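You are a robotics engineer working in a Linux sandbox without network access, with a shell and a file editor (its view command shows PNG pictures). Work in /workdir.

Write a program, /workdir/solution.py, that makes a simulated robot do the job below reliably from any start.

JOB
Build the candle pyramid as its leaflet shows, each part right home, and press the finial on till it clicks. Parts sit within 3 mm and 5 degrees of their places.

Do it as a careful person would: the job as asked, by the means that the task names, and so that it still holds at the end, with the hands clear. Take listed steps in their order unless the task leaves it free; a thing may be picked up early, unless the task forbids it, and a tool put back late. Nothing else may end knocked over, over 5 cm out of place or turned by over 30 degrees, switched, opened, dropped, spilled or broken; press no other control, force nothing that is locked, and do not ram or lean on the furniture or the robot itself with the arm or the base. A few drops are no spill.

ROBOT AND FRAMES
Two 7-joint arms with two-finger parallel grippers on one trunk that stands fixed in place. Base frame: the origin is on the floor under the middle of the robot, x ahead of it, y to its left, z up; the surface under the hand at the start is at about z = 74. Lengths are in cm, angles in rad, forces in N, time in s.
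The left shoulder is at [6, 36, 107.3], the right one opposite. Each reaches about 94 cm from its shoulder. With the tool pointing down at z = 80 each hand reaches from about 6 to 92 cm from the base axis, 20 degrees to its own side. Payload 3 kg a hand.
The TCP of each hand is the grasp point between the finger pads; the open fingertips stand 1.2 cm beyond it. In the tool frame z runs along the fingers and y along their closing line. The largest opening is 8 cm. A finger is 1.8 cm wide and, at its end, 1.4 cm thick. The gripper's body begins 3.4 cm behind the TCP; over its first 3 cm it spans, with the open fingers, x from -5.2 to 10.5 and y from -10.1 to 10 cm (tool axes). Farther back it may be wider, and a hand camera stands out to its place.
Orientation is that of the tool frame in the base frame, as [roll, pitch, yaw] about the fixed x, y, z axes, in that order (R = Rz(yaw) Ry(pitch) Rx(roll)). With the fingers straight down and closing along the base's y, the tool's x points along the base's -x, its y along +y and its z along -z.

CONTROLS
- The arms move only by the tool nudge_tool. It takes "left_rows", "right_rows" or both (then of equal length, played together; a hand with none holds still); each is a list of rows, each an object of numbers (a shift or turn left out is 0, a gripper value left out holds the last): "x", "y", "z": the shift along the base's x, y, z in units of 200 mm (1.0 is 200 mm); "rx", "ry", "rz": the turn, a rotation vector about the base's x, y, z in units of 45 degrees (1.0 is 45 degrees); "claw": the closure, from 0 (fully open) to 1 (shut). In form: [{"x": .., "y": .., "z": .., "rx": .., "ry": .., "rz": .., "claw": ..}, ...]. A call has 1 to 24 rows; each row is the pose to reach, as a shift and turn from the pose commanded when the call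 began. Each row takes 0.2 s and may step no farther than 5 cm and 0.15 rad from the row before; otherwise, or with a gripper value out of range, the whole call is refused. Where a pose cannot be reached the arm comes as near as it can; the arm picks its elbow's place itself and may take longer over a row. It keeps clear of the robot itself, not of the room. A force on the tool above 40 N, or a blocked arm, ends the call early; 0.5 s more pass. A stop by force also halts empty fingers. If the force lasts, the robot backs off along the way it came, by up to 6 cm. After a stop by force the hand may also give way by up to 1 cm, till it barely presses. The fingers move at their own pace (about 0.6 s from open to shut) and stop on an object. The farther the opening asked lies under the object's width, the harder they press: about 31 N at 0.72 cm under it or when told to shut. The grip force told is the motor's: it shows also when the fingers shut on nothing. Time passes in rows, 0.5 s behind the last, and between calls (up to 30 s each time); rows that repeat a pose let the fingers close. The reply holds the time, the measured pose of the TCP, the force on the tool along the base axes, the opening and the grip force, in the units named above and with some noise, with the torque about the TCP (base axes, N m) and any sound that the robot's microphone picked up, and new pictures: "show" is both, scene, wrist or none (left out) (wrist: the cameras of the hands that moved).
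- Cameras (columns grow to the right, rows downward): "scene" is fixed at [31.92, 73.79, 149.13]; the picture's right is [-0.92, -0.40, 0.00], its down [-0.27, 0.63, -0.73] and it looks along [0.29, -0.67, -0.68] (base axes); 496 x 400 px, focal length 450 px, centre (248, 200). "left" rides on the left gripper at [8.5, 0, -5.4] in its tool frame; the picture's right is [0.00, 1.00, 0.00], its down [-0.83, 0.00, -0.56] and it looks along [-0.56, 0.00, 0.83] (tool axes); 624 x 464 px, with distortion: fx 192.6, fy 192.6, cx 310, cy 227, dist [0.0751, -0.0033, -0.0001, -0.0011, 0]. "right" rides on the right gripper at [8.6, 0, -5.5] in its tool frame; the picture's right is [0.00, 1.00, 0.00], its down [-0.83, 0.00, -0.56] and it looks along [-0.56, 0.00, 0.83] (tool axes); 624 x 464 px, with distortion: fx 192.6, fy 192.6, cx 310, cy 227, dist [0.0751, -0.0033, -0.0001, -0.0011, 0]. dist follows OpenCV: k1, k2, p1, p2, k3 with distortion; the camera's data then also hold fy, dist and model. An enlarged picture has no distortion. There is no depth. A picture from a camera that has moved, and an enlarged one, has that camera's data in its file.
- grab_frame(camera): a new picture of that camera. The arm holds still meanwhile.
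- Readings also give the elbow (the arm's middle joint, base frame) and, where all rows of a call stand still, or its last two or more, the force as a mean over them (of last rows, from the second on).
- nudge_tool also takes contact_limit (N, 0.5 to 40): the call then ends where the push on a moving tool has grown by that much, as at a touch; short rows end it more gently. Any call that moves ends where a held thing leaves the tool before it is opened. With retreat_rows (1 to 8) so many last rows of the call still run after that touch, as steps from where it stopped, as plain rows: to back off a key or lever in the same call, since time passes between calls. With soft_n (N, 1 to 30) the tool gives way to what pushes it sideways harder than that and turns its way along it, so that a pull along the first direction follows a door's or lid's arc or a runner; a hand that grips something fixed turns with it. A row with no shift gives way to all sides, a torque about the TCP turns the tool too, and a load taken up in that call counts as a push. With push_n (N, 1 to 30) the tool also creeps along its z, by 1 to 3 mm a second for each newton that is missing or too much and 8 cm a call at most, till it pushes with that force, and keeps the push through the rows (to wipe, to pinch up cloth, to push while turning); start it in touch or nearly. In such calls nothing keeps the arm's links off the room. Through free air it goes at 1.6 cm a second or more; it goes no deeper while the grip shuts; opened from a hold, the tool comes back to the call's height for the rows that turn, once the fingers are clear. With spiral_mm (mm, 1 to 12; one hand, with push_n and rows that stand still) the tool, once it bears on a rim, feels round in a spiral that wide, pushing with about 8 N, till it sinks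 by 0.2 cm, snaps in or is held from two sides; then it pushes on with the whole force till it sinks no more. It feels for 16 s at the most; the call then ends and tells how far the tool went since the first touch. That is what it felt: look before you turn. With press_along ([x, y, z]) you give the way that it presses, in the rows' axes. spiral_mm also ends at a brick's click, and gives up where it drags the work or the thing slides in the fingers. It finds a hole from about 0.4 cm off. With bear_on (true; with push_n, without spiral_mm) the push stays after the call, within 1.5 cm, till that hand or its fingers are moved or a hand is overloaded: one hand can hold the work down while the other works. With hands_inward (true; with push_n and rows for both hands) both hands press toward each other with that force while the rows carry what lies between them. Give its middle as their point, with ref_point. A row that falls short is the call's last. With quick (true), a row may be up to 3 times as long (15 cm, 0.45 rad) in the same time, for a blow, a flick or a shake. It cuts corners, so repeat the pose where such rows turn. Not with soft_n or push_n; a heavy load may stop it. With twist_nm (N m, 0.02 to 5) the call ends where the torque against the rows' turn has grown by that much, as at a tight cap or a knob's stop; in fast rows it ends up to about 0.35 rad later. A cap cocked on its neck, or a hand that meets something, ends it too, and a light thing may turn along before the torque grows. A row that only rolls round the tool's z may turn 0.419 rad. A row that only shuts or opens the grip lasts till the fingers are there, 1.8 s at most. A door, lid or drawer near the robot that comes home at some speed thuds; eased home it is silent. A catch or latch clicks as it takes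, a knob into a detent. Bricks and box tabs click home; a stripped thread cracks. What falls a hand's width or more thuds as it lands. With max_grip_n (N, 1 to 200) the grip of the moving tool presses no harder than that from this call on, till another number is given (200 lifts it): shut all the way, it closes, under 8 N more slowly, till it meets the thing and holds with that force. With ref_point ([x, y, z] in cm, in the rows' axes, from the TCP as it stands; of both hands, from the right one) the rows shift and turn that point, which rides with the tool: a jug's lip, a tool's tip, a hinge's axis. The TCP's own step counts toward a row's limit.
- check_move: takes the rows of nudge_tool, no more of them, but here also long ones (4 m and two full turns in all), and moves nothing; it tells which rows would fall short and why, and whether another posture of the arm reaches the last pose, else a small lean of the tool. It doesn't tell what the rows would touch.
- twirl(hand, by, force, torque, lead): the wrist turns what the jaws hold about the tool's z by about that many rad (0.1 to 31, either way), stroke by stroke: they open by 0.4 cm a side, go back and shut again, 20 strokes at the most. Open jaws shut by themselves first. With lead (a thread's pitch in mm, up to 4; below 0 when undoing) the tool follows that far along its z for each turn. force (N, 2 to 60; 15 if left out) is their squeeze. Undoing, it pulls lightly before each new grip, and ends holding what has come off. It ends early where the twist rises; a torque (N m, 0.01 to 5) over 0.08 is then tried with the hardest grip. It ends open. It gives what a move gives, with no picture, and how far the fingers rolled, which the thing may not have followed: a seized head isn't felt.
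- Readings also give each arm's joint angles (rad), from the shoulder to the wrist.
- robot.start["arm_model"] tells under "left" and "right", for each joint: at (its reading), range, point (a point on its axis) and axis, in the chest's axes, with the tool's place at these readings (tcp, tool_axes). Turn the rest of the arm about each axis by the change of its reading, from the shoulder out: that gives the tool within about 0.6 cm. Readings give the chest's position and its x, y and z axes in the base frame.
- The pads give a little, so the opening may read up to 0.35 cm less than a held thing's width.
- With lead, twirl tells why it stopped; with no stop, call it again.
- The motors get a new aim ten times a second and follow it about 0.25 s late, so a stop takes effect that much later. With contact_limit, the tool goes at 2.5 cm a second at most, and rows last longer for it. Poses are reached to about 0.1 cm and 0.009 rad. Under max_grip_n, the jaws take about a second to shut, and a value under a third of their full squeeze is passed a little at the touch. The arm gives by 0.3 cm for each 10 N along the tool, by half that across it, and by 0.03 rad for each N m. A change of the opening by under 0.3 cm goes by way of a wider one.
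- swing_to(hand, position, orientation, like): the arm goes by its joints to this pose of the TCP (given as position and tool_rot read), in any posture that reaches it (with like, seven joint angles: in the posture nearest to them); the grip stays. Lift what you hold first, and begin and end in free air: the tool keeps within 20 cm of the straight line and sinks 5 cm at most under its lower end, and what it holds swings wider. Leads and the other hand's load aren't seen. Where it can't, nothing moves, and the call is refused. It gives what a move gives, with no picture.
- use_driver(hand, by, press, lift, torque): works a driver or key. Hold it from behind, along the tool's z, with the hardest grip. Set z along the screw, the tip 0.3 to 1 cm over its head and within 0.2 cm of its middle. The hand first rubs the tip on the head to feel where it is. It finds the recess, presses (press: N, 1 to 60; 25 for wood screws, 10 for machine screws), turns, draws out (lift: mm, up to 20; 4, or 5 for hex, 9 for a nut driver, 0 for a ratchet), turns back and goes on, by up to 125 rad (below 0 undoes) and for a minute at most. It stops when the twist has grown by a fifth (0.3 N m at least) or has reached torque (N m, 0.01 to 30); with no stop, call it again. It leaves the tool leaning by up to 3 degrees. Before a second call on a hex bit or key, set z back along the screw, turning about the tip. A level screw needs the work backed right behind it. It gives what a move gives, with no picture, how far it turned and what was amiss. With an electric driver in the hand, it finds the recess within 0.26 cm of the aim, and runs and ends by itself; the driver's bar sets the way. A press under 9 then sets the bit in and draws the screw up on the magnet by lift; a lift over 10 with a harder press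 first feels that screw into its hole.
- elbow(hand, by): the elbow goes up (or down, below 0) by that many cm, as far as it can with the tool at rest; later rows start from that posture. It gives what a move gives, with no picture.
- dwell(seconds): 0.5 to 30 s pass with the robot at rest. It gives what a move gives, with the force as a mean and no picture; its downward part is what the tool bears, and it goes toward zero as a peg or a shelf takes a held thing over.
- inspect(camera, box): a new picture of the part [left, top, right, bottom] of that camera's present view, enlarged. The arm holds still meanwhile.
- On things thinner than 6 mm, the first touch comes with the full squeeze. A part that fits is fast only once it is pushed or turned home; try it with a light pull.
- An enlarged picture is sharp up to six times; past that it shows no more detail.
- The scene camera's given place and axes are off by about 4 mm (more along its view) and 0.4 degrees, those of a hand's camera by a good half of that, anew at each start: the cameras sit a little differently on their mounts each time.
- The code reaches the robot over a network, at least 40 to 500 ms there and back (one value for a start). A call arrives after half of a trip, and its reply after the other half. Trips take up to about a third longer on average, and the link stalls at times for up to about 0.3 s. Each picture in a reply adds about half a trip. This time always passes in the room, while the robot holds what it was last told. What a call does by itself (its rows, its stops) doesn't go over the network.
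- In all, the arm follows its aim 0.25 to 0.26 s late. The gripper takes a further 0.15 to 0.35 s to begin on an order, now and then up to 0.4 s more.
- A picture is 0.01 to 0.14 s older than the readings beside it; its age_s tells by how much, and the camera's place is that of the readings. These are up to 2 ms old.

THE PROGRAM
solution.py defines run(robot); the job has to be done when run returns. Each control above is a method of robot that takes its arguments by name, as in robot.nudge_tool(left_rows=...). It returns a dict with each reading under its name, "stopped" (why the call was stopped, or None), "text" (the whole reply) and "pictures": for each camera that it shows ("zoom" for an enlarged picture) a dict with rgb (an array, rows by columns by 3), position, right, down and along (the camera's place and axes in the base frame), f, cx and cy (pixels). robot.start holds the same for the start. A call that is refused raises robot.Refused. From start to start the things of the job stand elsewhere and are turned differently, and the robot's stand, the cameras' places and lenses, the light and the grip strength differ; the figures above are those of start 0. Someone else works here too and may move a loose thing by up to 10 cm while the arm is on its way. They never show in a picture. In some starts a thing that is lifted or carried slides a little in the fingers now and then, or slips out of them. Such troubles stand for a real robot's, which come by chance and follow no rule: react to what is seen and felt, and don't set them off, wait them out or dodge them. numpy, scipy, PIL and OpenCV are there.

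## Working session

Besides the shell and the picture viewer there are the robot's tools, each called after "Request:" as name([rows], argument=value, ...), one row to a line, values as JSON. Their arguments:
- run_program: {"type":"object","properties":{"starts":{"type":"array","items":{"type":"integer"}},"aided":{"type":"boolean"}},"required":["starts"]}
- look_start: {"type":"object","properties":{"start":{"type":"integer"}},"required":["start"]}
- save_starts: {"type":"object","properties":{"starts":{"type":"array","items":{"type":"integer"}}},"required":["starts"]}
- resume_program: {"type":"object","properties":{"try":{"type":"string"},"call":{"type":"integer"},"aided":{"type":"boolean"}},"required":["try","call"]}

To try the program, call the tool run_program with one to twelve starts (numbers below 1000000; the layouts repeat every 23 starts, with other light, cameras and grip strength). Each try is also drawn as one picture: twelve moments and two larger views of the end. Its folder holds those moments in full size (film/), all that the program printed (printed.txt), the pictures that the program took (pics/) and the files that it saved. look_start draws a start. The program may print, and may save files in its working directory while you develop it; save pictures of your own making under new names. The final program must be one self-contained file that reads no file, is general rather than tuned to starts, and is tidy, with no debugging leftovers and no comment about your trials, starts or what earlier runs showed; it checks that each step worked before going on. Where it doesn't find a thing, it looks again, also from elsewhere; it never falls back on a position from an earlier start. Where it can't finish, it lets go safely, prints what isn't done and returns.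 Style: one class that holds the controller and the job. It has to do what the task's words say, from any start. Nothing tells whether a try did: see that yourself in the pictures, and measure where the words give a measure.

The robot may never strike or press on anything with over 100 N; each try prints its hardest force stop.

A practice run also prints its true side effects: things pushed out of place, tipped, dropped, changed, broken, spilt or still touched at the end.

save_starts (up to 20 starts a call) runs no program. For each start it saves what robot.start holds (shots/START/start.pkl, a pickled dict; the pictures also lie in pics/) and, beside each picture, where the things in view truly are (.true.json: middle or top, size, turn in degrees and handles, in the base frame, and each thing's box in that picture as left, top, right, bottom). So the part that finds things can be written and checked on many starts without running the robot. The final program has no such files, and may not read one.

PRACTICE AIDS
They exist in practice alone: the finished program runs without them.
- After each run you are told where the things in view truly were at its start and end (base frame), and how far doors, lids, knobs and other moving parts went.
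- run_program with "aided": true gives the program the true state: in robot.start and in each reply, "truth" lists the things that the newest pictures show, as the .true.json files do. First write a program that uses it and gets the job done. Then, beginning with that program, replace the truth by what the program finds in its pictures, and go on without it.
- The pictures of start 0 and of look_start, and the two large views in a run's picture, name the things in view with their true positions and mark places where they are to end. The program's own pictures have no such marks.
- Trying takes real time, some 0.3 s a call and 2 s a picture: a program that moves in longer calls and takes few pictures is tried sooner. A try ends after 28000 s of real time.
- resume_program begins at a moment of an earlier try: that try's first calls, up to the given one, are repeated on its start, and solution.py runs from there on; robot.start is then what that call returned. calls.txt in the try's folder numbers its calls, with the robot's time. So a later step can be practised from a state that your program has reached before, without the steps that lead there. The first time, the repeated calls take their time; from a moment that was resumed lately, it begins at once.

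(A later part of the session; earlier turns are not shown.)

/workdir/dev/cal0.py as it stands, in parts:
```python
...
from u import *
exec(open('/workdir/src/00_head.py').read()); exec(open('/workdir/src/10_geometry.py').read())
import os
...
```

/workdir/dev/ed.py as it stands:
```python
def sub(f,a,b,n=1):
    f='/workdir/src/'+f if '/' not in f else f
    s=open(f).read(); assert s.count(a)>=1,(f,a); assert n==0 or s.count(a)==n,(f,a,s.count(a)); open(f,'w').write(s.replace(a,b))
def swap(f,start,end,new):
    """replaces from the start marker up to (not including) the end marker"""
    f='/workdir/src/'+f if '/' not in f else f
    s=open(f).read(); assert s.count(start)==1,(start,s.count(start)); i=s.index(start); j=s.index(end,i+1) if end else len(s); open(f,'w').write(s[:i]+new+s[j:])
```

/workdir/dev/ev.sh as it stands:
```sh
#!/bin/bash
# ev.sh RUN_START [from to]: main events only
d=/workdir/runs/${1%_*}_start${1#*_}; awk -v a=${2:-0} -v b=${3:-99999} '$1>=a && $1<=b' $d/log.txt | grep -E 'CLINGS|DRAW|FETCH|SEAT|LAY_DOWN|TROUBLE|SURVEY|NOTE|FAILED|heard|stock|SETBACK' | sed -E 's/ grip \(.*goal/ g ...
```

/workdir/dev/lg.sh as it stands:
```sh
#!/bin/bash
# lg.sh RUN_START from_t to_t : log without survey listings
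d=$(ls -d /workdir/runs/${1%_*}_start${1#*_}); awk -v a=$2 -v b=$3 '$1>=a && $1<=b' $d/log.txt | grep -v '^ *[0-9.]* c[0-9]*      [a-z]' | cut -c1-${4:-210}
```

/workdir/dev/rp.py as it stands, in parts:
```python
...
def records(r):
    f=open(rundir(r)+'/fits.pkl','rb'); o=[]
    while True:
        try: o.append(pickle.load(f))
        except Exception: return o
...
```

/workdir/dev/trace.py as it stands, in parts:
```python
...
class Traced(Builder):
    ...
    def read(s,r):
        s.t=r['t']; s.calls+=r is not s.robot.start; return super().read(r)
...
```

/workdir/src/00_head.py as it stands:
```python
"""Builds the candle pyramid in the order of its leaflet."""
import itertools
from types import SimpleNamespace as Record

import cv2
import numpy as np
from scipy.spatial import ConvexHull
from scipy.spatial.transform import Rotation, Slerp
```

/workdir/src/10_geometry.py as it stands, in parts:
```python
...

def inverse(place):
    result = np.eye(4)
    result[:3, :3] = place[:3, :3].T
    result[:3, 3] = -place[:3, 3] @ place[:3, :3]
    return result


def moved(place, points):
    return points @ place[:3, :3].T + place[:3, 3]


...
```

View /workdir/runs/020_start31/film.png

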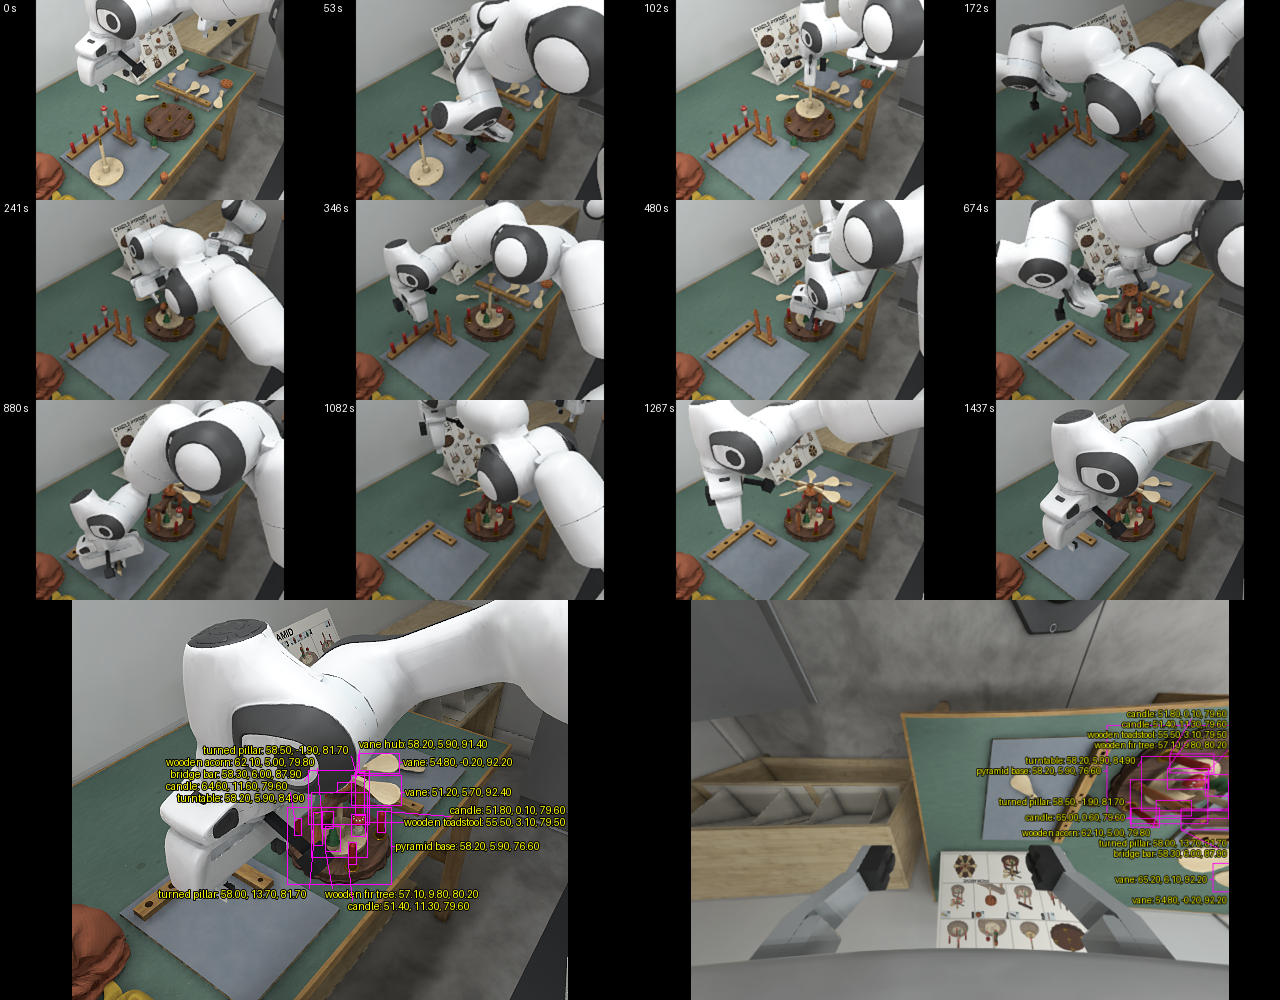

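```bash
cd /workdir; dev/lg.sh 020_31 955 1016 190 | grep -v travel; export OMP_NUM_THREADS=1; python dev/rp.py 020_31 179 188 190
```

```text
 955.4 c541    post left True [12. 30. 12.] [-0.1  0.5 -0.1  1.5  0.9  1.9 -2.2]
 955.4 c543   fit#177 vane held OK ['0.12/0.18', '0.64/0.65', '0.14/0.17'] [0.31 0.08] d [ 0.18 -0.02  0.24] [-15.5  -9.6   0.7] (57.35 7.68 97.62 | -1.1 17.9 122.1)
 955.4 c545   spin hub 0.0
 955.4 c545   fit#178 hub seated OK ['0.34/0.42'] [0.22 0.45] d [ 0.04 -0.06  0.01] [-0.5  0.2 -0. ] (58.31 5.97 90.53 | -0.2 0.4 -178.8)
 955.4 c545 SEAT vane right cost 4.1 seat 2  grip (1.68 0.08 1.68 | -178.5 -41.8 -1.3) skew 0.00 asp | 0.0 0.0 0.0) goal (59.33 4.25 92.33 | 0.4 0.0 -58.8) cpu 154
 964.4 c547    post left True [10. 33. 12.] [-0.1  0.5 -0.1  1.5  0.9  1.9 -2.2]
 964.4 c549   fit#179 vane held OK ['0.60/0.64'] [0.57 0.72] d [ 0.28 -0.1   0.1 ] [ 0.7 -1.  -0.3] (59.60 4.21 97.47 | 1.6 0.2 -58.9)
 964.4 c551   spin hub 0.0
 964.4 c551   fit#180 hub seated OK ['0.43/0.54'] [0.86 0.44] d [-0.01  0.01  0.01] [-0.1  0.1  0.1] (58.30 5.98 90.53 | -0.1 0.3 -178.8)
 967.0 c552    bring () rest [0.06 0.06 0.04] 0.0 deg
 969.0 c553    bring () rest [-0.05 -0.02 -0.04] 0.0 deg
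 969.0 c555   spin hub 0.0
 969.0 c555   fit#181 hub seated OK ['0.44/0.51'] [0.5  0.63] d [ 0.01 -0.03  0.01] [0.  0.1 0. ] (58.30 5.95 90.54 | -0.1 0.2 -178.7)
 969.0 c555   fit#182 vane held OK ['0.57/0.62'] [0.56 0.7 ] d [ 0.01 -0.    0.01] [ 0.   0.4 -0.1] (59.28 4.24 94.20 | 1.3 0.4 -59.1)
 970.6 c556    bring () rest [-0.   -0.07  0.02] 0.0 deg
 974.5 c557    cmd r 15 {'contact_limit': 5} (60.04 2.96 93.97 | -178.0 -41.6 -60.3) F [-0.1, -0.2, 0.9] w 1.08 43.3 TOUCH 15 
 974.5 c557    bring (0.14, inf) rest [0.06 0.03 0.35] 0.0 deg
 975.9 c558    cmd r 2 {} (60.04 2.96 93.97 | -178.0 -41.6 -60.3) F [0.4, -0.7, -0.1] w 2.3 0.1
 979.0 c562   spin hub 0.2
 979.0 c562   fit#183 hub seated OK ['0.36/0.43'] [0.4  0.53] d [ 0.01 -0.01  0.04] [0.7 0.4 0.9] (58.32 5.94 90.59 | -0.8 -0.2 -177.9)
 979.0 c562   fit#184 vane loose OK ['0.64/0.67'] [0.73 0.59] d [-0.07  0.04  0.01] [2.8 2.7 0. ] (59.31 4.24 92.36 | -0.6 4.6 -57.9)
 979.0 c562   NOTE vane 2 off [0. 0. 0.] 0.0 deg
 979.0 c562 FETCH vane right cost 3.2 seat 5  grip (1.94 0.00 1.31 | 180.0 -12.0 -0.0) skew 0.00 asp | 15.0 0.0 0.0) goal (57.27 7.62 92.42 | -0.2 -0.8 122.1) cpu 157
 988.4 c565   fit#185 vane loose OK ['0.81/0.83'] [0.83] d [-0.04  0.04  0.03] [-0.4  1.   0.1] (78.64 -39.96 75.26 | -32.3 3.4 96.3)
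 991.7 c568   fit#186 vane loose OK ['0.74/0.76'] [0.76] d [-0.03  0.02  0.02] [ 0.1 -0.1  0. ] (78.60 -39.94 75.28 | -32.4 3.3 96.3)
 997.3 c571    cmd r 2 {} (77.84 -37.94 76.50 | 162.5 -8.0 100.0) F [-0.2, 0.3, 2.3] w 1.12 37.3
 999.1 c573   fit#187 vane held OK ['0.75/0.77'] [0.77] d [ 0.12 -0.01  0.12] [ 1.5 -0.9  0.3] (78.70 -39.95 78.70 | -18.3 1.9 96.6)
 999.1 c573 SEAT vane right cost 1.2 seat 5  grip (2.05 0.13 1.33 | -178.9 -10.6 0.0) skew 0.00 asp | 0.0 0.0 0.0) goal (57.27 7.62 92.42 | -0.2 -0.8 122.1) cpu 157
1007.5 c575    post left True [12. 30. 12.] [-0.1  0.5 -0.1  1.5  0.9  1.9 -2.2]
1007.5 c577   fit#188 vane held OK ['0.66/0.67'] [0.63 0.72] d [-0.07 -0.05  0.08] [-0.4 -0.5  0. ] (57.18 7.66 97.38 | -0.4 -0.3 122.2)
1007.5 c579   spin hub -1.4
1007.5 c579   fit#189 hub seated OK ['0.21/0.29'] [0.22 0.31] d [-0.03 -0.03  0.01] [ 0.3 -0.   0.1] (58.29 5.91 90.60 | -1.1 -0.2 -177.8)
1009.8 c580    bring () rest [-0.03  0.07 -0.01] 0.0 deg
1011.9 c581    bring () rest [-0.   -0.05  0.05] 0.0 deg
1011.9 c583   spin hub -4.3
1011.9 c583   fit#190 hub seated FAILED ['0.10/0.14'] [0.15 0.13] d [ 0. -0. -0.] [-0.   0.2 -9.7] (58.29 5.91 90.60 | -1.1 -0.4 172.4)
1011.9 c583 TROUBLE RuntimeError('the hub is not where it was expected')
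1011.9 c583 SETBACK RuntimeError('the hub is not where it was expected')
1015.1 c584 LAY_DOWN vane right cost 9.7 seat None aside grip (2.05 0.04 1.27 | -178.7 -11.1 -0.1) skew 0.00 asp | 0.0 0.0 0.0) goal (63.54 -21.03 76.01 | -16.0 8.0 -135.0) cpu 161
179 vane True (59.32 4.31 97.37 | 0.4 0.0 -58.6) (59.60 4.21 97.47 | 1.6 0.2 -58.9)
188 vane True (57.25 7.72 97.30 | -0.2 -0.8 122.2) (57.18 7.66 97.38 | -0.4 -0.3 122.2)
190 hub False (58.29 5.91 90.60 | -1.1 -0.2 -177.8) (58.29 5.91 90.60 | -1.1 -0.4 172.4)
```

View /tmp/a.png

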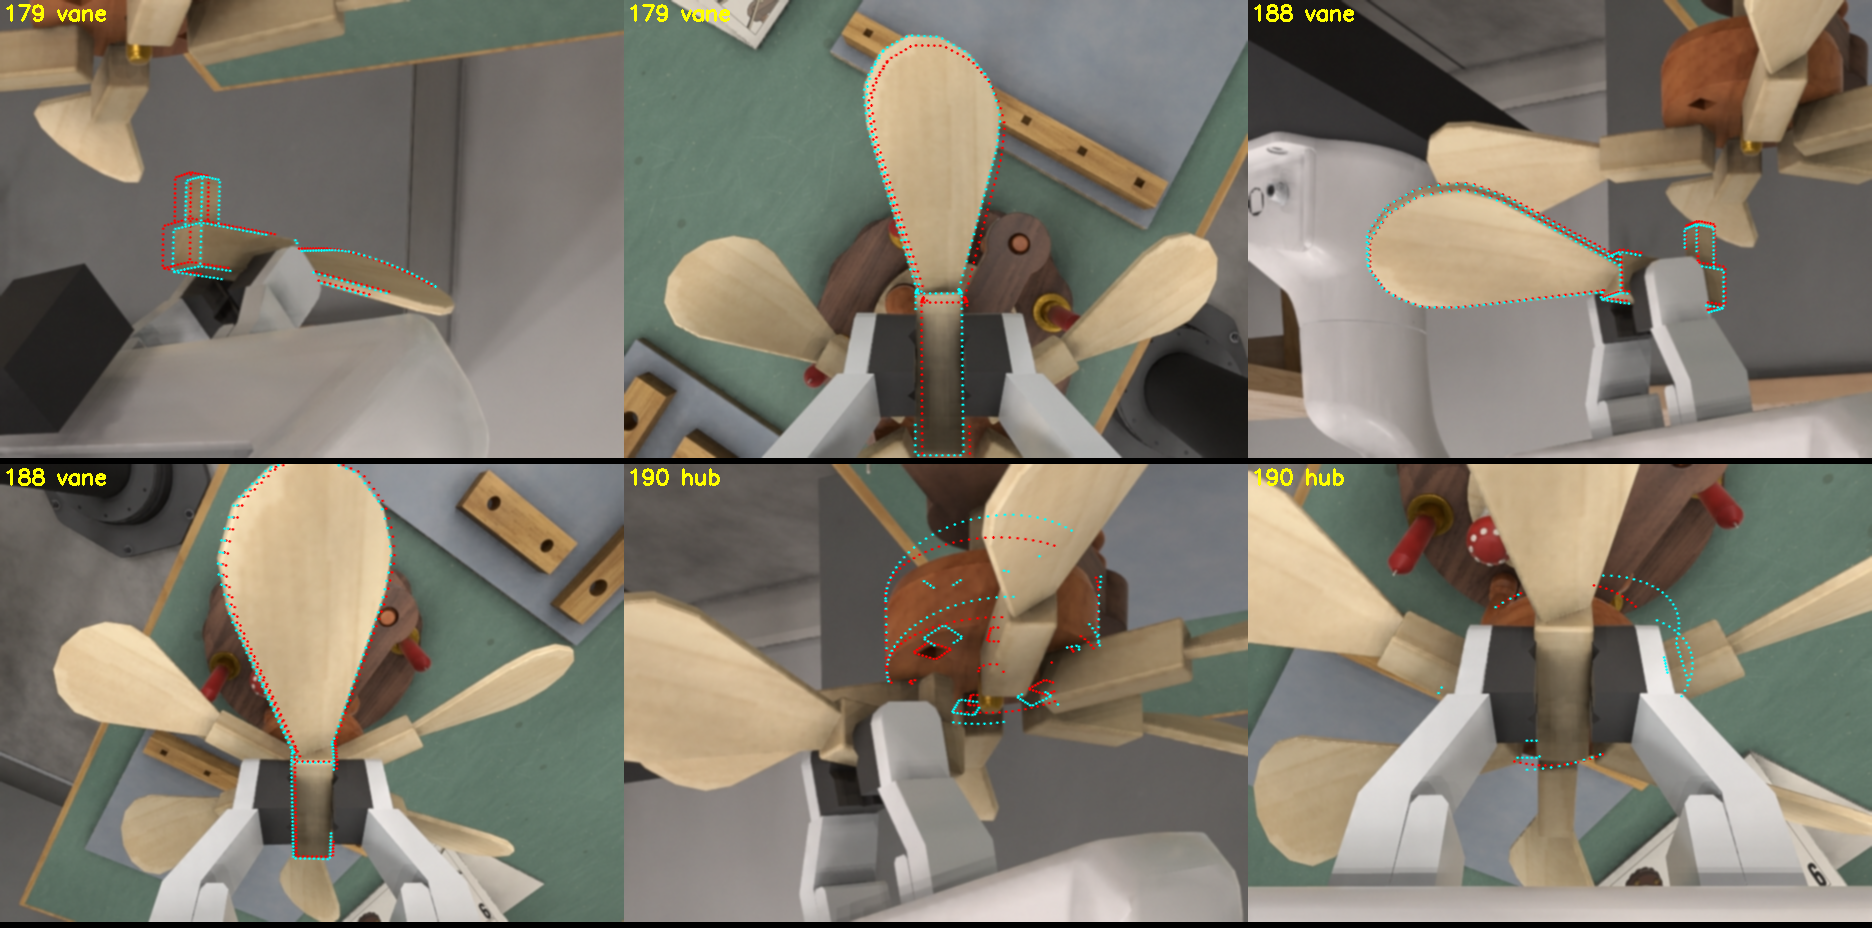

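```bash
cd /workdir; cat > /tmp/t.py <<'EOF'
exec(open('/workdir/dev/rp.py').read().split("if __name__")[0])
for r in sys.argv[1:]:
    R=records(r); o=[]
    for n,d in enumerate(R):
        e,name=max((np.abs(p[:3,:3].T@p[:3,:3]-np.eye(3)).max(),n_) for n_,p,s in d['things'])
        if e>1e-3: o.append((n,round(d['t']),name,'%.3f'%e))
    print(r,o[:3])
EOF
export OMP_NUM_THREADS=1; python /tmp/t.py 020_31 020_37 020_39 020_42 020_24 020_38 020_36 020_33; for s in 37 39 42 24 38 36 33; do echo == $s; dev/ev.sh 020_$s | grep -E 'SETBACK|CLINGS|DRAW' | head -4; done
```

```text
020_31 [(181, 969, 'vane', '0.003'), (182, 969, 'vane', '0.020'), (183, 979, 'vane', '0.020')]
020_37 [(172, 955, 'fir tree', '0.001'), (173, 955, 'toadstool', '0.001'), (174, 955, 'acorn', '0.002')]
020_39 [(175, 826, 'vane', '0.001'), (176, 830, 'vane', '0.001'), (177, 837, 'vane', '0.001')]
020_42 []
020_24 [(214, 916, 'vane', '0.003'), (215, 916, 'vane', '0.003'), (216, 916, 'vane', '0.003')]
020_38 [(219, 1090, 'vane', '0.003'), (220, 1101, 'vane', '0.003'), (221, 1101, 'vane', '0.012')]
020_36 [(204, 1058, 'vane', '0.001'), (205, 1068, 'vane', '0.001'), (206, 1068, 'vane', '0.005')]
020_33 [(197, 958, 'acorn', '0.001'), (198, 979, 'acorn', '0.001'), (199, 982, 'acorn', '0.001')]
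== 37
 798.9   CLINGS vane
 802.4   CLINGS vane
 806.2   CLINGS vane
 852.1 SETBACK ('the turntable is not where it was expected')
== 39
 771.8 SETBACK ('the vane is not where it was expected')
 939.7 SETBACK ('the hub is not where it was expected')
 996.9 SETBACK ('no fir tree is in sight')
1030.7 SETBACK ('no grip brings the hub home')
== 42
1917.8 SETBACK SystemError('time')
== 24
 113.4 SETBACK ('the turntable slipped out of the fingers')
 849.7 SETBACK ('the vane is not where it was expected')
 885.3 SETBACK ('no acorn is in sight')
 949.2 SETBACK ('the hub is not where it was expected')
== 38
 727.3 SETBACK ('the turntable is not where it was expected')
1149.7 SETBACK ('the hub is not where it was expected')
1215.1 SETBACK ('no grip brings the hub home')
1242.0 SETBACK ('no candle is in sight')
== 36
1086.9 SETBACK ('something is in the way of the vane')
1149.2 SETBACK ('the hub is not where it was expected')
1210.3 SETBACK ('no acorn is in sight')
1247.7 SETBACK ('no grip brings the acorn home')
== 33
 360.5 SETBACK ('the left arm fell short of its aim')
1194.4 SETBACK ('the hub is not where it was expected')
1255.3 SETBACK ('no turntable is in sight')
1278.5 SETBACK ('no turntable is in sight')
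```

```bash
cd /workdir; cat > /tmp/e.py <<'EOF'
exec(open('/workdir/dev/ed.py').read())
swap('10_geometry.py','def inverse(place):','def moved(','')
sub('00_head.py','import numpy as np\n','import numpy as np\nfrom numpy.linalg import inv as inverse\n')
EOF
python /tmp/e.py; grep -n -A3 "def spin" src/10_geometry.py; grep -n -B3 "def moved" src/10_geometry.py; dev/lg.sh 020_33 54 135 200 | grep -v travel
```

```text
13:def spin(angle):
14-    return pose(turn=(0, 0, angle))
15-
16-
14-    return pose(turn=(0, 0, angle))
15-
16-
17:def moved(place, points):
  56.1 c28   fit#1 base loose OK ['0.64/0.70'] [0.76 0.74 0.65 0.69 0.66] d [-0.  0.  0.] [ 0.  0. -0.] (66.04 10.00 74.04 | 0.1 0.1 90.1)
  56.1 c28   fit#2 candle tray loose OK ['0.64/0.74'] [0.69 0.73 0.78 0.7  0.77] d [0.04 0.05 0.12] [-0.1 -0.1 -0.1] (63.96 37.54 73.96 | -0.1 0.1 0.2)
  56.1 c28   fit#3 vane tray loose OK ['0.63/0.70'] [0.78 0.7  0.65 0.66 0.67] d [-0.04  0.1   0.1 ] [ 0.   0.1 -0.1] (64.05 -17.48 74.04 | 0.0 0.2 0.1)
  56.1 c28   fit#4 leaflet loose OK ['0.47/0.57'] [0.38 0.68 0.57 0.97 0.48] d [-0.06  0.04  0.1 ] [ 0.   0.1 -0.2] (87.81 -23.45 74.11 | -0.0 0.1 2.7)
  56.1 c28   fit#5 turntable loose OK ['0.65/0.69'] [0.75 0.67 0.65 0.74 0.66] d [0.03 0.05 0.17] [0.1 0.1 0.2] (64.26 43.67 74.87 | -0.3 -0.1 -92.1)
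  56.1 c28   fit#6 fir tree loose OK ['0.59/0.72'] [0.42 0.9  0.88] d [ 0.01  0.1  -0.06] [ 2.   3.8 -0.2] (49.41 45.19 74.85 | -2.1 -1.9 -31.9)
  56.1 c28   fit#7 toadstool loose OK ['0.50/0.61'] [0.67 0.57 0.59] d [0.07 0.03 0.03] [-0.4  0.2 -0.4] (87.95 37.17 73.95 | -0.5 -0.1 3.9)
  56.1 c28   fit#8 acorn loose OK ['0.51/0.62'] [0.63 0.64 0.56 0.66] d [0.05 0.07 0.11] [ 0.5 -0.   0.7] (58.41 33.06 74.84 | 0.7 -0.1 0.9)
  56.1 c28   fit#9 candle loose OK ['0.62/0.79'] [0.72 0.83 0.78 0.81 0.  ] d [0.04 0.06 0.14] [ 0.3 -0.1 -0.7] (76.04 46.09 74.85 | -0.6 -0.4 -1.7)
  56.1 c28   fit#10 candle loose OK ['0.56/0.72'] [0.73 0.46 0.8  0.8  0.  ] d [0.04 0.04 0.19] [ 0.1 -0.4  0.7] (75.99 40.54 74.88 | -0.7 0.1 0.7)
  56.1 c28   fit#11 candle loose OK ['0.60/0.70'] [0.78 0.62 0.66 0.69 0.76] d [0.09 0.   0.18] [-0.1 -0.7  1.2] (76.06 29.50 74.92 | -0.4 -0.5 2.5)
  56.1 c28   fit#12 candle loose OK ['0.54/0.68'] [0.75 0.65 0.42 0.69 0.8 ] d [0.06 0.05 0.14] [ 0.1 -0.7  0.3] (76.00 35.05 74.87 | -0.4 -0.0 1.8)
  56.1 c28   fit#13 pillar loose OK ['0.59/0.69'] [0.7  0.64 0.69 0.82 0.53] d [0.08 0.07 0.13] [ 0.2 -0.3  2.2] (63.54 29.56 75.03 | 0.0 -0.2 2.2)
  56.1 c28   fit#14 pillar loose OK ['0.58/0.65'] [0.57 0.6  0.69 0.69 0.71] d [0.04 0.04 0.12] [ 0.  -0.2  3.7] (69.52 29.55 75.02 | -0.1 -0.3 3.9)
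  56.1 c28   fit#15 bridge bar loose OK ['0.63/0.70'] [0.55 0.74 0.86 0.63 0.7 ] d [-0.11  0.07  0.25] [1.3 0.  0.1] (69.53 -24.96 74.95 | 1.3 0.5 0.1)
  56.1 c28   fit#16 hub loose OK ['0.61/0.72'] [0.85 0.8  0.47 0.58] d [-0.12  0.08  0.24] [-0.  -0.7 -0.2] (51.35 -36.15 74.06 | 0.4 -0.3 -32.2)
  56.1 c28   fit#17 vane loose OK ['0.73/0.76'] [0.69 0.69 0.83 0.78 0.83] d [0.04 0.04 0.01] [-0.9  0.7 -0.4] (61.44 -7.55 76.88 | 0.2 3.2 -90.0)
  56.1 c28   fit#18 vane loose OK ['0.70/0.72'] [0.63 0.71 0.66 0.83 0.75] d [0.01 0.08 0.21] [ 0.1 -4.3 -0.2] (66.63 -7.52 76.86 | -0.2 2.8 -90.0)
  56.1 c28   fit#19 vane loose OK ['0.80/0.81'] [0.77 0.85 0.73 0.82 0.81] d [0.02 0.05 0.21] [ 0.5 -1.5 -0.1] (84.90 19.30 75.32 | -35.6 8.1 -104.3)
  56.1 c28   fit#20 vane loose OK ['0.73/0.74'] [0.6  0.74 0.82 0.67 0.75] d [-0.    0.05  0.11] [ 0.1 -0.  -0.2] (88.32 3.69 75.27 | -35.0 7.8 165.9)
  56.1 c28   fit#21 vane loose OK ['0.73/0.74'] [0.76 0.87 0.47 0.72 0.9 ] d [-0.17  0.05  0.26] [0.2 0.2 0.1] (70.48 -32.23 75.25 | -37.4 7.6 -148.1)
  56.1 c28   fit#22 finial loose OK ['0.59/0.66'] [0.71 0.61 0.65] d [-0.06  0.15  0.2 ] [-0.1  0.7  1.3] (46.72 -22.14 75.23 | -93.5 78.1 89.5)
  56.1 c28 stock#23 missing ['vane']
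  56.1 c28   sound [64. 44. 83.]
  66.9 c32   sound [76. 46. 78.]
  70.8 c36     cal (0.01 0.05 -0.03 | -0.3 -0.0 0.0) [0. 0. 0.] [-0.   -0.03  0.1 ]
  70.8 c36     cal (0.05 -0.03 -0.45 | 0.0 0.0 0.1) [ 0.03 -0.02 -0.01] [-0.01  0.01 -0.05]
  70.8 c36 SURVEY
  95.4 c52   fit#24 base loose OK ['0.55/0.59'] [0.37 0.71 0.67 0.49 0.72] d [-0.05 -0.03  0.02] [ 0.  -0.1 -0.1] (65.99 9.97 74.06 | 0.0 0.0 90.0)
  95.4 c52   fit#25 candle tray loose OK ['0.61/0.67'] [0.64 0.63 0.77 0.36 0.81] d [ 0.03 -0.06  0.04] [-0.  -0.  -0.1] (64.00 37.48 74.00 | -0.1 0.1 0.1)
  95.4 c52   fit#26 vane tray loose OK ['0.70/0.77'] [0.67 0.89 0.8  0.72 0.74] d [-0.03 -0.02 -0.  ] [ 0.   0.2 -0.1] (64.02 -17.50 74.04 | 0.0 0.3 0.1)
  95.4 c52   fit#27 leaflet loose OK ['0.55/0.68'] [0.73 0.97 0.16 0.61 0.64] d [-0.02  0.   -0.09] [ 0.1 -0.1  0.2] (87.79 -23.45 74.02 | 0.0 -0.0 2.9)
  95.4 c52   fit#28 turntable loose OK ['0.62/0.64'] [0.67 0.66 0.57 0.43] d [ 0.04 -0.11 -0.14] [-0.1 -0.2  0. ] (64.30 43.56 74.73 | -0.1 -0.2 -92.1)
  95.4 c52   fit#29 fir tree loose OK ['0.57/0.64'] [0.64] d [-0.03 -0.11 -0.  ] [ 1.4 -0.5  0.1] (49.37 45.08 74.85 | -0.6 -1.6 -31.8)
  95.4 c52   fit#30 toadstool loose OK ['0.51/0.62'] [0.59 0.65 0.62] d [ 0.13 -0.14 -0.03] [ 0.1  0.  -0.3] (88.08 37.03 73.92 | -0.3 -0.1 3.6)
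  95.4 c52   fit#31 acorn loose OK ['0.49/0.56'] [0.53 0.54 0.61] d [-0.02 -0.14 -0.03] [-0.9  0.1 -0.5] (58.39 32.92 74.81 | -0.2 -0.1 0.4)
  95.4 c52   fit#32 candle loose OK ['0.65/0.76'] [0.71 0.81] d [ 0.14 -0.04 -0.07] [ 1.  -0.4  0.9] (76.17 46.05 74.78 | 0.3 -0.8 -0.8)
  95.4 c52   fit#33 candle loose OK ['0.55/0.71'] [0.6  0.82] d [-0.17  0.11 -0.03] [ 2.1  2.3 -0.9] (75.83 40.65 74.85 | 1.4 2.4 -0.2)
  95.4 c52   fit#34 candle loose OK ['0.48/0.68'] [0.42 0.72 0.7  0.95 0.92] d [-0.06  0.06  0.01] [ 0.3  1.5 -0.5] (76.00 29.56 74.93 | -0.0 1.0 1.9)
  95.4 c52   fit#35 candle loose OK ['0.54/0.75'] [0.7  0.85 0.82 0.61] d [-0.01  0.11 -0.05] [2.6 1.3 0.7] (75.99 35.16 74.81 | 2.2 1.2 2.5)
  95.4 c52   fit#36 pillar loose OK ['0.55/0.61'] [0.46 0.61 0.73 0.79] d [-0.05 -0.08  0.01] [-0.1  0.5 -0.5] (63.49 29.47 75.04 | -0.1 0.3 1.7)
  95.4 c52   fit#37 pillar loose OK ['0.51/0.60'] [0.56 0.56 0.23 0.76 0.76] d [ 0.01 -0.07 -0.01] [-0.1  0.4 -0. ] (69.53 29.47 75.01 | -0.2 0.1 3.9)
  95.4 c52   fit#38 bridge bar loose OK ['0.63/0.70'] [0.69 0.84 0.84 0.83 0.32] d [-0.03 -0.04 -0.  ] [-1.4  0.1 -0. ] (69.50 -24.99 74.94 | -0.1 0.5 0.0)
  95.4 c52   fit#39 hub loose OK ['0.70/0.85'] [0.85 0.85] d [-0.   -0.05  0.1 ] [-0.5  0.7  0.1] (51.35 -36.20 74.16 | -0.4 0.1 -32.2)
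  95.4 c52   fit#40 vane loose OK ['0.66/0.68'] [0.86 0.79 0.25 0.73 0.82] d [-0.06  0.03 -0.03] [-0.   0.5  0.3] (61.38 -7.52 76.85 | -0.4 3.2 -89.8)
  95.4 c52   fit#41 vane loose OK ['0.69/0.70'] [0.75 0.86 0.87 0.3  0.83] d [-0.08  0.01 -0.08] [0.1 1.5 0.5] (66.56 -7.51 76.77 | -1.7 2.9 -89.6)
  95.4 c52   fit#42 vane loose OK ['0.67/0.68'] [0.61 0.71 0.73 0.68] d [ 0.09 -0.06 -0.09] [-0.5  1.1 -0.1] (84.99 19.24 75.23 | -36.5 7.3 -104.6)
  95.4 c52   fit#43 vane loose OK ['0.77/0.78'] [0.74 0.82 0.78 0.81 0.77] d [ 0.08 -0.09  0.06] [ 0.4 -0.5  0.1] (88.41 3.60 75.33 | -35.5 8.2 165.9)
  95.4 c52   fit#44 vane loose OK ['0.77/0.79'] [0.89 0.85 0.7  0.49] d [ 0.01  0.02 -0.07] [-1.7 -0.1 -0.2] (70.48 -32.21 75.19 | -35.9 6.8 -148.1)
  95.4 c52   fit#45 finial loose OK ['0.55/0.59'] [0.65 0.64 0.5 ] d [-0.01  0.01  0.03] [0.  0.1 0.7] (46.72 -22.13 75.26 | -93.0 78.1 90.7)
  95.4 c52 stock#46 missing []
  95.4 c52   sound [64. 44. 83.]
 103.4 c56   sound [76. 46. 78.]
 107.5 c60     cal (0.01 0.05 -0.03 | -0.3 -0.0 0.0) [0. 0. 0.] [-0.   -0.03  0.1 ]
 107.5 c60     cal (0.05 -0.03 -0.45 | 0.0 0.0 0.1) [ 0.03 -0.02 -0.01] [-0.01  0.01 -0.05]
 107.5 c60 FETCH turntable left cost 0.0 seat 0  grip (-0.00 0.00 13.90 | 180.0 0.0 180.0) skew 0.00 asp | 0.0 0.0 180.0) goal (65.99 9.97 76.44 | -0.0 -0.0 -90.0) cpu 55
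 127.8 c62    straighten left 4.8 [ 0.3  0.3 -0.4  2.   0.2  0.9  1.3] [ 0.3  0.3 -0.4  2.   0.2  0.9  1.3]
 127.8 c63   fit#47 turntable loose OK ['0.68/0.70'] [0.7] d [-0.2   0.05  0.2 ] [ 0.3 -0.2  0. ] (64.11 43.62 74.93 | 0.1 0.1 -92.1)
 131.7 c66   fit#48 turntable loose OK ['0.66/0.68'] [0.68] d [ 0.02 -0.03  0.06] [-0.1 -0.  -0.2] (64.13 43.59 74.98 | 0.1 -0.0 -92.3)
```

```bash
cd /workdir; dev/ev.sh 020_42 | head -40 | cut -c1-120
```

```text
   0.0 SURVEY
  24.8 stock#0 missing []
  63.3 stock#24 missing []
  76.5 FETCH turntable left cost 0.0 seat 0  goal (75.86 11.52 76.32 | -0.0 -0.0 -72.9)
  96.0 SEAT turntable left cost 0.0 seat 0  goal (75.86 11.52 76.32 | 0.0 0.0 107.1)
 125.6   NOTE turntable 0 off [-0.02  0.02  0.02] 0.1 deg
 125.6 FETCH toadstool right cost 3.5 seat 0  goal (73.16 8.54 77.10 | 0.0 0.0 92.5)
 156.6 SEAT toadstool right cost 1.3 seat 0  goal (73.16 8.54 77.10 | 0.0 0.0 92.5)
 186.7   NOTE toadstool 0 off [0.02 0.02 0.05] 1.1 deg
 186.7 FETCH fir tree left cost 5.7 seat 0  goal (74.73 15.35 77.11 | -0.2 -0.0 -72.9)
 205.8 SEAT fir tree left cost 4.0 seat 0  goal (74.73 15.35 77.11 | -0.1 -0.1 -117.9)
 247.0   NOTE fir tree 0 off [-0.06 -0.02  0.05] 0.3 deg
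 247.0 FETCH acorn left cost 7.0 seat None aside goal (62.50 38.25 74.82 | 0.0 0.0 -120.0)
 269.9 LAY_DOWN acorn left cost 7.0 seat None aside goal (62.50 38.25 74.82 | 0.0 0.0 -120.0)
 285.5 FETCH acorn left cost 7.0 seat None aside goal (62.50 38.25 74.82 | 0.0 0.0 -120.0)
 305.1 LAY_DOWN acorn left cost 7.0 seat None aside goal (62.50 38.25 74.82 | 0.0 0.0 -120.0)
 319.2 FETCH acorn left cost 7.0 seat None aside goal (62.50 38.25 74.82 | 0.0 0.0 -120.0)
 339.6 LAY_DOWN acorn left cost 7.0 seat None aside goal (62.50 38.25 74.82 | 0.0 0.0 -120.0)
 353.9 FETCH acorn left cost 7.0 seat None aside goal (62.50 38.25 74.82 | 0.0 0.0 -120.0)
 373.8 LAY_DOWN acorn left cost 7.0 seat None aside goal (62.50 38.25 74.82 | 0.0 0.0 -105.0)
 384.8 FETCH acorn left cost 7.0 seat None aside goal (62.50 38.25 74.82 | 0.0 0.0 -120.0)
 404.6 LAY_DOWN acorn left cost 7.0 seat None aside goal (62.50 38.25 74.82 | 0.0 0.0 -120.0)
 419.4 FETCH acorn left cost 7.0 seat None aside goal (62.50 38.25 74.82 | 0.0 0.0 -120.0)
 440.3 LAY_DOWN acorn left cost 7.0 seat None aside goal (62.50 38.25 74.82 | 0.0 0.0 -120.0)
 454.5 FETCH acorn left cost 7.0 seat None aside goal (62.50 38.25 74.82 | 0.0 0.0 -120.0)
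 474.7 LAY_DOWN acorn left cost 7.0 seat None aside goal (62.50 38.25 74.82 | 0.0 0.0 -120.0)
 488.6 FETCH acorn left cost 7.0 seat None aside goal (62.50 38.25 74.82 | 0.0 0.0 -120.0)
 508.9 LAY_DOWN acorn left cost 7.0 seat None aside goal (62.50 38.25 74.82 | 0.0 0.0 -120.0)
 523.2 FETCH acorn left cost 7.0 seat None aside goal (62.50 38.25 74.82 | 0.0 0.0 -120.0)
 543.9 LAY_DOWN acorn left cost 7.0 seat None aside goal (62.50 38.25 74.82 | 0.0 0.0 -120.0)
 557.8 FETCH acorn left cost 7.0 seat None aside goal (62.50 38.25 74.82 | 0.0 0.0 -120.0)
 577.0 LAY_DOWN acorn left cost 7.0 seat None aside goal (62.50 38.25 74.82 | 0.0 0.0 -120.0)
 591.1 FETCH acorn left cost 7.0 seat None aside goal (62.50 38.25 74.82 | 0.0 0.0 -120.0)
 609.6 LAY_DOWN acorn left cost 7.0 seat None aside goal (62.50 38.25 74.82 | 0.0 0.0 -120.0)
 623.7 FETCH acorn left cost 7.0 seat None aside goal (62.50 38.25 74.82 | 0.0 0.0 -120.0)
 644.6 LAY_DOWN acorn left cost 7.0 seat None aside goal (62.50 38.25 74.82 | 0.0 0.0 -120.0)
 659.3 FETCH acorn left cost 7.0 seat None aside goal (62.50 38.25 74.82 | 0.0 0.0 -120.0)
 679.0 LAY_DOWN acorn left cost 7.0 seat None aside goal (62.50 38.25 74.82 | 0.0 0.0 -120.0)
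 693.2 FETCH acorn left cost 7.0 seat None aside goal (62.50 38.25 74.82 | 0.0 0.0 -120.0)
 712.6 LAY_DOWN acorn left cost 7.0 seat None aside goal (62.50 38.25 74.82 | 0.0 0.0 -120.0)
```

```bash
cd /workdir; dev/lg.sh 020_33 325 372 200 | cut -c1-200; dev/ev.sh 020_33 800 1200 | cut -c1-110
```

```text
 326.1 c176   spin turntable -2.0
 326.1 c176   fit#78 turntable seated OK ['0.63/0.67'] [0.71 0.63] d [-0.   -0.03 -0.  ] [-0.  -0.1 -1.4] (65.90 10.04 76.49 | -0.1 0.2 -16.6)
 326.1 c176   fit#79 toadstool loose OK ['0.42/0.51', '0.43/0.51'] [0.48 0.54] d [-0.05  0.01  0.06] [ 1.  -0.4 -2.9] (64.93 13.94 77.32 | 0.3 -1.0 57.9)
 326.1 c176   NOTE toadstool 0 off [-0.05  0.01  0.06] 1.1 deg
 326.1 c176 FETCH fir tree left cost 3.6 seat 0  grip (-0.46 0.00 2.17 | 180.0 38.0 180.0) skew 0.00 asp | 0.0 0.0 90.0) goal (69.73 8.89 77.24 | -0.1 -0.2 -151.6) cpu 97
 344.4 c178    straighten right 26.4 [ 0.8 -0.7 -0.9  2.5 -0.6  1.2  0.3] [-0.1 -0.4 -0.1  2.5 -0.   1.  -0.1]
 344.4 c178    travel right (46.00 -42.27 106.06 | -179.8 -0.0 179.9) [-0.1 -0.4 -0.1  2.5 -0.   1.  -0.1] planned [-0.1 -0.4 -0.1  2.5 -0.   1.  -0.1]
 357.3 c181    cmd l 7 {} (49.75 43.33 87.68 | -166.4 35.1 -99.1) F [0.1, 0.6, -0.4] w 4.21 0.0 left hand out of reach, approached as far as the arm can: row 5 (row 5: joint 7 at its end (1 is at the 
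 358.4 c182    cmd l 3 {} (49.61 43.56 87.34 | -167.5 35.5 -102.0) F [0.0, 0.0, 0.2] w 4.21 0.1 left hand out of reach, approached as far as the arm can: row 1 (row 1: joint 7 at its end (1 is at the 
 359.6 c183    cmd l 3 {} (49.55 43.83 87.39 | -167.8 36.7 -104.8) F [-0.2, 0.6, 0.2] w 4.21 0.0 left hand out of reach, approached as far as the arm can: row 1 (row 1: joint 7 at its end (1 is at the
 360.5 c184    cmd l 2 {} (49.55 43.86 87.30 | -168.5 36.6 -105.7) F [-0.1, 0.9, 0.6] w 4.21 0.1 left hand out of reach, approached as far as the arm can: row 1 (row 1: joint 7 at its end (1 is at the
 360.5 c184 TROUBLE RuntimeError('the left arm fell short of its aim')
 360.5 c184 SETBACK RuntimeError('the left arm fell short of its aim')
 361.7 c185    cmd l 9 {'contact_limit': 5} (49.66 43.93 88.34 | -167.1 37.2 -105.0) F [0.1, 0.6, 0.4] w 4.21 0.1 left hand out of reach, approached as far as the arm can: row 3 (row 3: joint 7 at its
 362.5 c186    cmd l 6 {'contact_limit': 5} (49.64 43.96 88.40 | -167.1 37.1 -105.0) F [0.0, 0.7, 0.1] w 4.21 0.1 left hand out of reach, approached as far as the arm can: row 1 (row 1: joint 7 at its
 363.7 c187    cmd l 3 {'contact_limit': 5} (49.56 43.75 89.37 | -165.2 37.5 -103.9) F [0.2, 0.1, -0.1] w 4.21 0.1 left hand out of reach, approached as far as the arm can: row 1 (row 1: joint 7 at it
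 363.7 c187 SURVEY
 810.5 SEAT pillar left cost 0.0 seat 0  goal (65.97 2.14 74.93 | -0.0 0.1 -44.9)
 837.1   NOTE pillar 0 off [-0.02  0.02 -0.02] 0.6 deg
 837.1 FETCH bridge bar right cost 1.6 seat 0  goal (65.98 10.03 87.27 | 0.1 0.0 90.1)
 861.9 SEAT bridge bar right cost 1.2 seat 0  goal (65.98 10.03 87.27 | 0.1 0.0 90.1)
 902.0   NOTE bridge bar 0 off [ 0.05 -0.    0.02] 0.3 deg
 902.0 FETCH hub right cost 1.4 seat 0  goal (66.09 9.87 90.60 | 0.1 -0.0 132.2)
 927.3 SEAT hub right cost 0.0 seat 0  goal (66.09 9.87 90.60 | -0.0 -0.1 -152.8)
 958.2   NOTE hub 0 off [-0.05 -0.    0.  ] 0.2 deg
 958.2 FETCH vane left cost 1.5 seat 2  goal (67.71 8.94 92.38 | -0.1 0.2 -32.8)
 989.7 SEAT vane left cost 1.2 seat 2  goal (67.71 8.94 92.38 | -0.1 0.2 -32.8)
1013.8   NOTE vane 2 off [0. 0. 0.] 0.0 deg
1013.8 FETCH vane right cost 1.8 seat 0  goal (64.16 9.19 92.40 | -1.6 -1.0 -153.9)
1043.3 SEAT vane right cost 1.2 seat 0  goal (64.16 9.19 92.40 | -1.6 -1.0 -153.9)
1065.8   NOTE vane 0 off [0. 0. 0.] 0.0 deg
1065.8 FETCH vane left cost 19.3 seat None aside goal (62.69 40.49 75.73 | -89.0 -6.0 180.0)
1107.1 LAY_DOWN vane left cost 8.3 seat None aside goal (62.69 40.49 75.73 | -89.0 -6.0 180.0)
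1123.0 FETCH vane left cost 1.9 seat 4  goal (66.16 11.93 92.51 | 0.8 -1.7 83.6)
1144.0 SEAT vane left cost 1.2 seat 3  goal (67.77 10.74 92.46 | 1.9 -0.2 23.6)
1166.8   NOTE vane None off [0. 0. 0.] 0.0 deg
1166.8 FETCH vane left cost 2.8 seat 4  goal (65.85 12.09 92.40 | -0.2 -1.4 89.0)
1189.1 SEAT vane left cost 0.0 seat 4  goal (65.85 12.09 92.40 | -0.2 -1.4 89.0)
1194.4   fit#233 hub seated FAILED  (65.83 10.13 90.55 | 1.0 1.1 -57.0)
1194.4 TROUBLE ('the hub is not where it was expected')
1194.4 SETBACK ('the hub is not where it was expected')
1194.4 LAY_DOWN vane left cost 11.1 seat None aside goal (56.46 -22.97 75.98 | -16.0 8.0 45.0)
```

```bash
cd /workdir; dev/lg.sh 020_38 700 728 170 | grep -v travel; dev/lg.sh 020_37 770 853 170 | grep -v 'travel\|post\|straighten'
```

```text
 701.7 c388   fit#134 hub loose OK ['0.81/0.89'] [0.89] d [-0.01  0.06 -0.1 ] [0.9 0.  0. ] (46.44 -46.49 74.00 | -0.1 0.1 18.0)
 705.4 c391   fit#135 hub loose OK ['0.48/0.87'] [0.87] d [ 0.05 -0.03 -0.01] [ 0.  0. -0.] (46.49 -46.52 73.98 | -0.0 0.1 18.0)
 711.4 c394    cmd r 2 {} (46.34 -46.61 75.22 | -180.0 11.8 -56.8) F [-0.6, -0.6, 3.5] w 5.83 33.3
 713.3 c396   fit#136 hub held OK ['0.39/0.85', '0.20/0.24'] [0.85] d [0.05 0.   0.07] [-0.1  0.5  0.2] (46.32 -46.64 77.56 | 0.0 0.8 18.4)
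 713.3 c396 SEAT hub right cost 0.0 seat 0  grip (-0.06 0.02 1.16 | -179.5 11.9 -75.1) skew 0.00 asp | 0.0 0.0 0.0) goal (65.94 -0.07 90.44 | -0.2 -0.2 -64.9) cpu 99
 722.8 c399    straighten right 0.7 [ 0.8  0.5 -0.3  1.7  0.2  0.8 -0.3] [ 0.8  0.5 -0.3  1.7  0.2  0.8 -0.3]
 722.8 c399    post left True [ 0. 32.  9.] [-0.   0.3  0.   1.8  0.7  1.6 -2.3]
 722.8 c401   fit#137 hub held OK ['0.51/0.82'] [0.82 0.82] d [ 0.05  0.02 -0.04] [-0.1 -0.1  0. ] (66.02 0.01 96.70 | -0.2 -0.5 -64.8)
 722.8 c403   spin turntable 0.0
 722.8 c403   fit#138 turntable seated OK ['0.60/0.63'] [0.68 0.55] d [0.01 0.1  0.02] [ 0.4 -0.3 -0.2] (65.92 -0.04 76.38 | -0.0 0.2 -155.0)
 725.4 c404    bring () rest [ 0.02  0.02 -0.07] 0.7 deg
 727.3 c405    bring () rest [ 0.01  0.08 -0.1 ] 0.7 deg
 727.3 c407   spin turntable 0.0
 727.3 c407   fit#139 turntable seated FAILED ['0.00/0.00'] [] d [-0.  0.  0.] [ 0.  0. -0.] (65.92 -0.04 76.38 | -0.0 0.2 -155.0)
 727.3 c407 TROUBLE RuntimeError('the turntable is not where it was expected')
 727.3 c407 SETBACK RuntimeError('the turntable is not where it was expected')
 771.5 c396   fit#130 vane loose OK ['0.73/0.76'] [0.76] d [ 0.01  0.09 -0.08] [ 0.8  0.4 -0.1] (79.73 6.35 75.18 | -35.8 7.3 43.1)
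 776.2 c399   fit#131 vane loose OK ['0.71/0.74'] [0.74] d [-0.03  0.01  0.03] [ 0.   0.2 -0.1] (79.70 6.36 75.21 | -35.7 7.4 43.0)
 782.4 c402    cmd l 2 {} (81.17 8.47 76.30 | -164.3 -19.0 -140.5) F [-0.5, 0.9, 3.8] w 1.14 19.8
 784.4 c404   fit#132 vane held OK ['0.65/0.71'] [0.71] d [-0.06  0.04  0.24] [-1.  -0.8  0.3] (79.54 6.46 78.71 | -16.2 7.5 43.0)
 784.4 c404 LAY_DOWN vane left cost 10.8 seat None aside grip (2.39 -0.05 1.29 | 178.7 -12.0 -179.9) skew 0.00 asp | 0.0 0.0 0.0) goal (54.28 38.79 76.09 | -16.0 8.0 -45.
 794.8 c407    bring () rest [ 0.02  0.14 -0.01] 0.5 deg
 797.5 c408    cmd l 13 {'contact_limit': 5} (56.41 37.32 77.24 | -164.8 -19.2 131.5) F [-0.1, 0.4, 0.1] w 1.13 20.4 TOUCH 9 (
 797.5 c408    bring (0.2,) rest [0.12 0.11 1.22] 0.4 deg
 798.9 c409    cmd l 2 {} (56.32 37.40 77.22 | -164.8 -19.2 131.5) F [-1.1, 0.1, 0.8] w 2.34 0.0
 798.9 c410   CLINGS vane
 801.0 c411    cmd l 2 {} (56.34 37.40 77.30 | -164.8 -19.1 131.5) F [-0.5, 0.9, 3.6] w 1.1 19.1
 802.4 c412    cmd l 2 {} (56.35 37.37 77.19 | -165.0 -19.6 131.6) F [0.3, -0.1, -0.6] w 2.34 0.1
 802.4 c413   CLINGS vane
 804.6 c414    cmd l 2 {} (56.36 37.35 77.30 | -164.6 -19.7 131.8) F [-1.0, 0.4, 1.9] w 1.14 18.6
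 806.2 c415    cmd l 2 {} (56.38 37.33 77.20 | -164.7 -19.7 131.7) F [1.2, -0.2, 0.4] w 2.36 0.1
 806.2 c416   CLINGS vane
 808.3 c417    cmd l 2 {} (56.39 37.39 77.27 | -164.6 -19.5 131.8) F [-0.1, -1.1, 2.6] w 1.1 19.4
 809.9 c418    cmd l 2 {} (56.38 37.41 77.18 | -164.6 -19.6 131.8) F [-0.5, 0.4, -0.3] w 2.34 0.0
 812.9 c420   fit#133 vane loose OK ['0.36/0.38', '0.48/0.52'] [0.38] d [0.14 0.41 0.84] [-7.6 12.4  0.9] (54.55 39.31 77.16 | -30.2 10.8 -46.6)
 812.9 c420 FETCH hub right cost 1.4 seat 0  grip (-0.04 0.00 1.25 | 180.0 6.0 180.0) skew 0.00 asp | 0.0 0.0 -90.0) goal (66.11 4.96 90.51 | 0.1 0.1 -167.6) cpu 101
 818.7 c422   fit#134 hub loose OK ['0.70/0.76'] [0.76] d [-0.    0.04  0.05] [-0.1 -0.  -0.1] (76.88 -37.00 74.85 | 13.4 -7.7 28.4)
 822.8 c425   fit#135 hub loose OK ['0.69/0.76'] [0.76] d [-0.01 -0.03 -0.01] [-0.  0. -0.] (76.87 -37.02 74.84 | 13.4 -7.7 28.4)
 829.2 c428    cmd r 2 {} (76.90 -37.37 76.04 | 172.5 -7.0 119.4) F [0.6, 0.1, 0.0] w 5.77 14.4
 831.2 c430   fit#136 hub held OK ['0.65/0.78'] [0.78] d [0.03 0.01 0.15] [ 1.  -1.1 -0.2] (76.90 -37.02 78.38 | 13.4 -8.9 28.3)
 831.2 c430 SEAT hub right cost 0.0 seat 0  grip (-0.02 -0.05 1.11 | -178.5 6.3 90.1) skew 0.00 asp | 0.0 0.0 0.0) goal (66.11 4.96 90.51 | 0.0 -0.1 -62.6) cpu 101
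 847.0 c436   fit#137 hub held OK ['0.52/0.78'] [0.82 0.72] d [0.04 0.03 0.01] [0.1 0.  0.1] (66.20 4.95 96.95 | -0.1 0.1 -62.3)
 847.0 c438   spin turntable 2.0
 847.0 c438   fit#138 turntable seated OK ['0.61/0.70'] [0.7 0.7] d [-0.09  0.04  0.03] [0.1 0.  1.9] (66.04 4.99 76.47 | 0.0 0.0 -105.7)
 850.1 c439    bring () rest [-0.   -0.01 -0.03] 0.2 deg
 852.1 c440    bring () rest [ 0.04 -0.09  0.06] 0.2 deg
 852.1 c442   spin turntable -0.0
 852.1 c442   fit#139 turntable seated FAILED ['0.00/0.00'] [] d [ 0. -0. -0.] [ 0. -0. -0.] (66.04 4.99 76.47 | 0.0 0.0 -105.7)
 852.1 c442 TROUBLE RuntimeError('the turntable is not where it was expected')
 852.1 c442 SETBACK RuntimeError('the turntable is not where it was expected')
```

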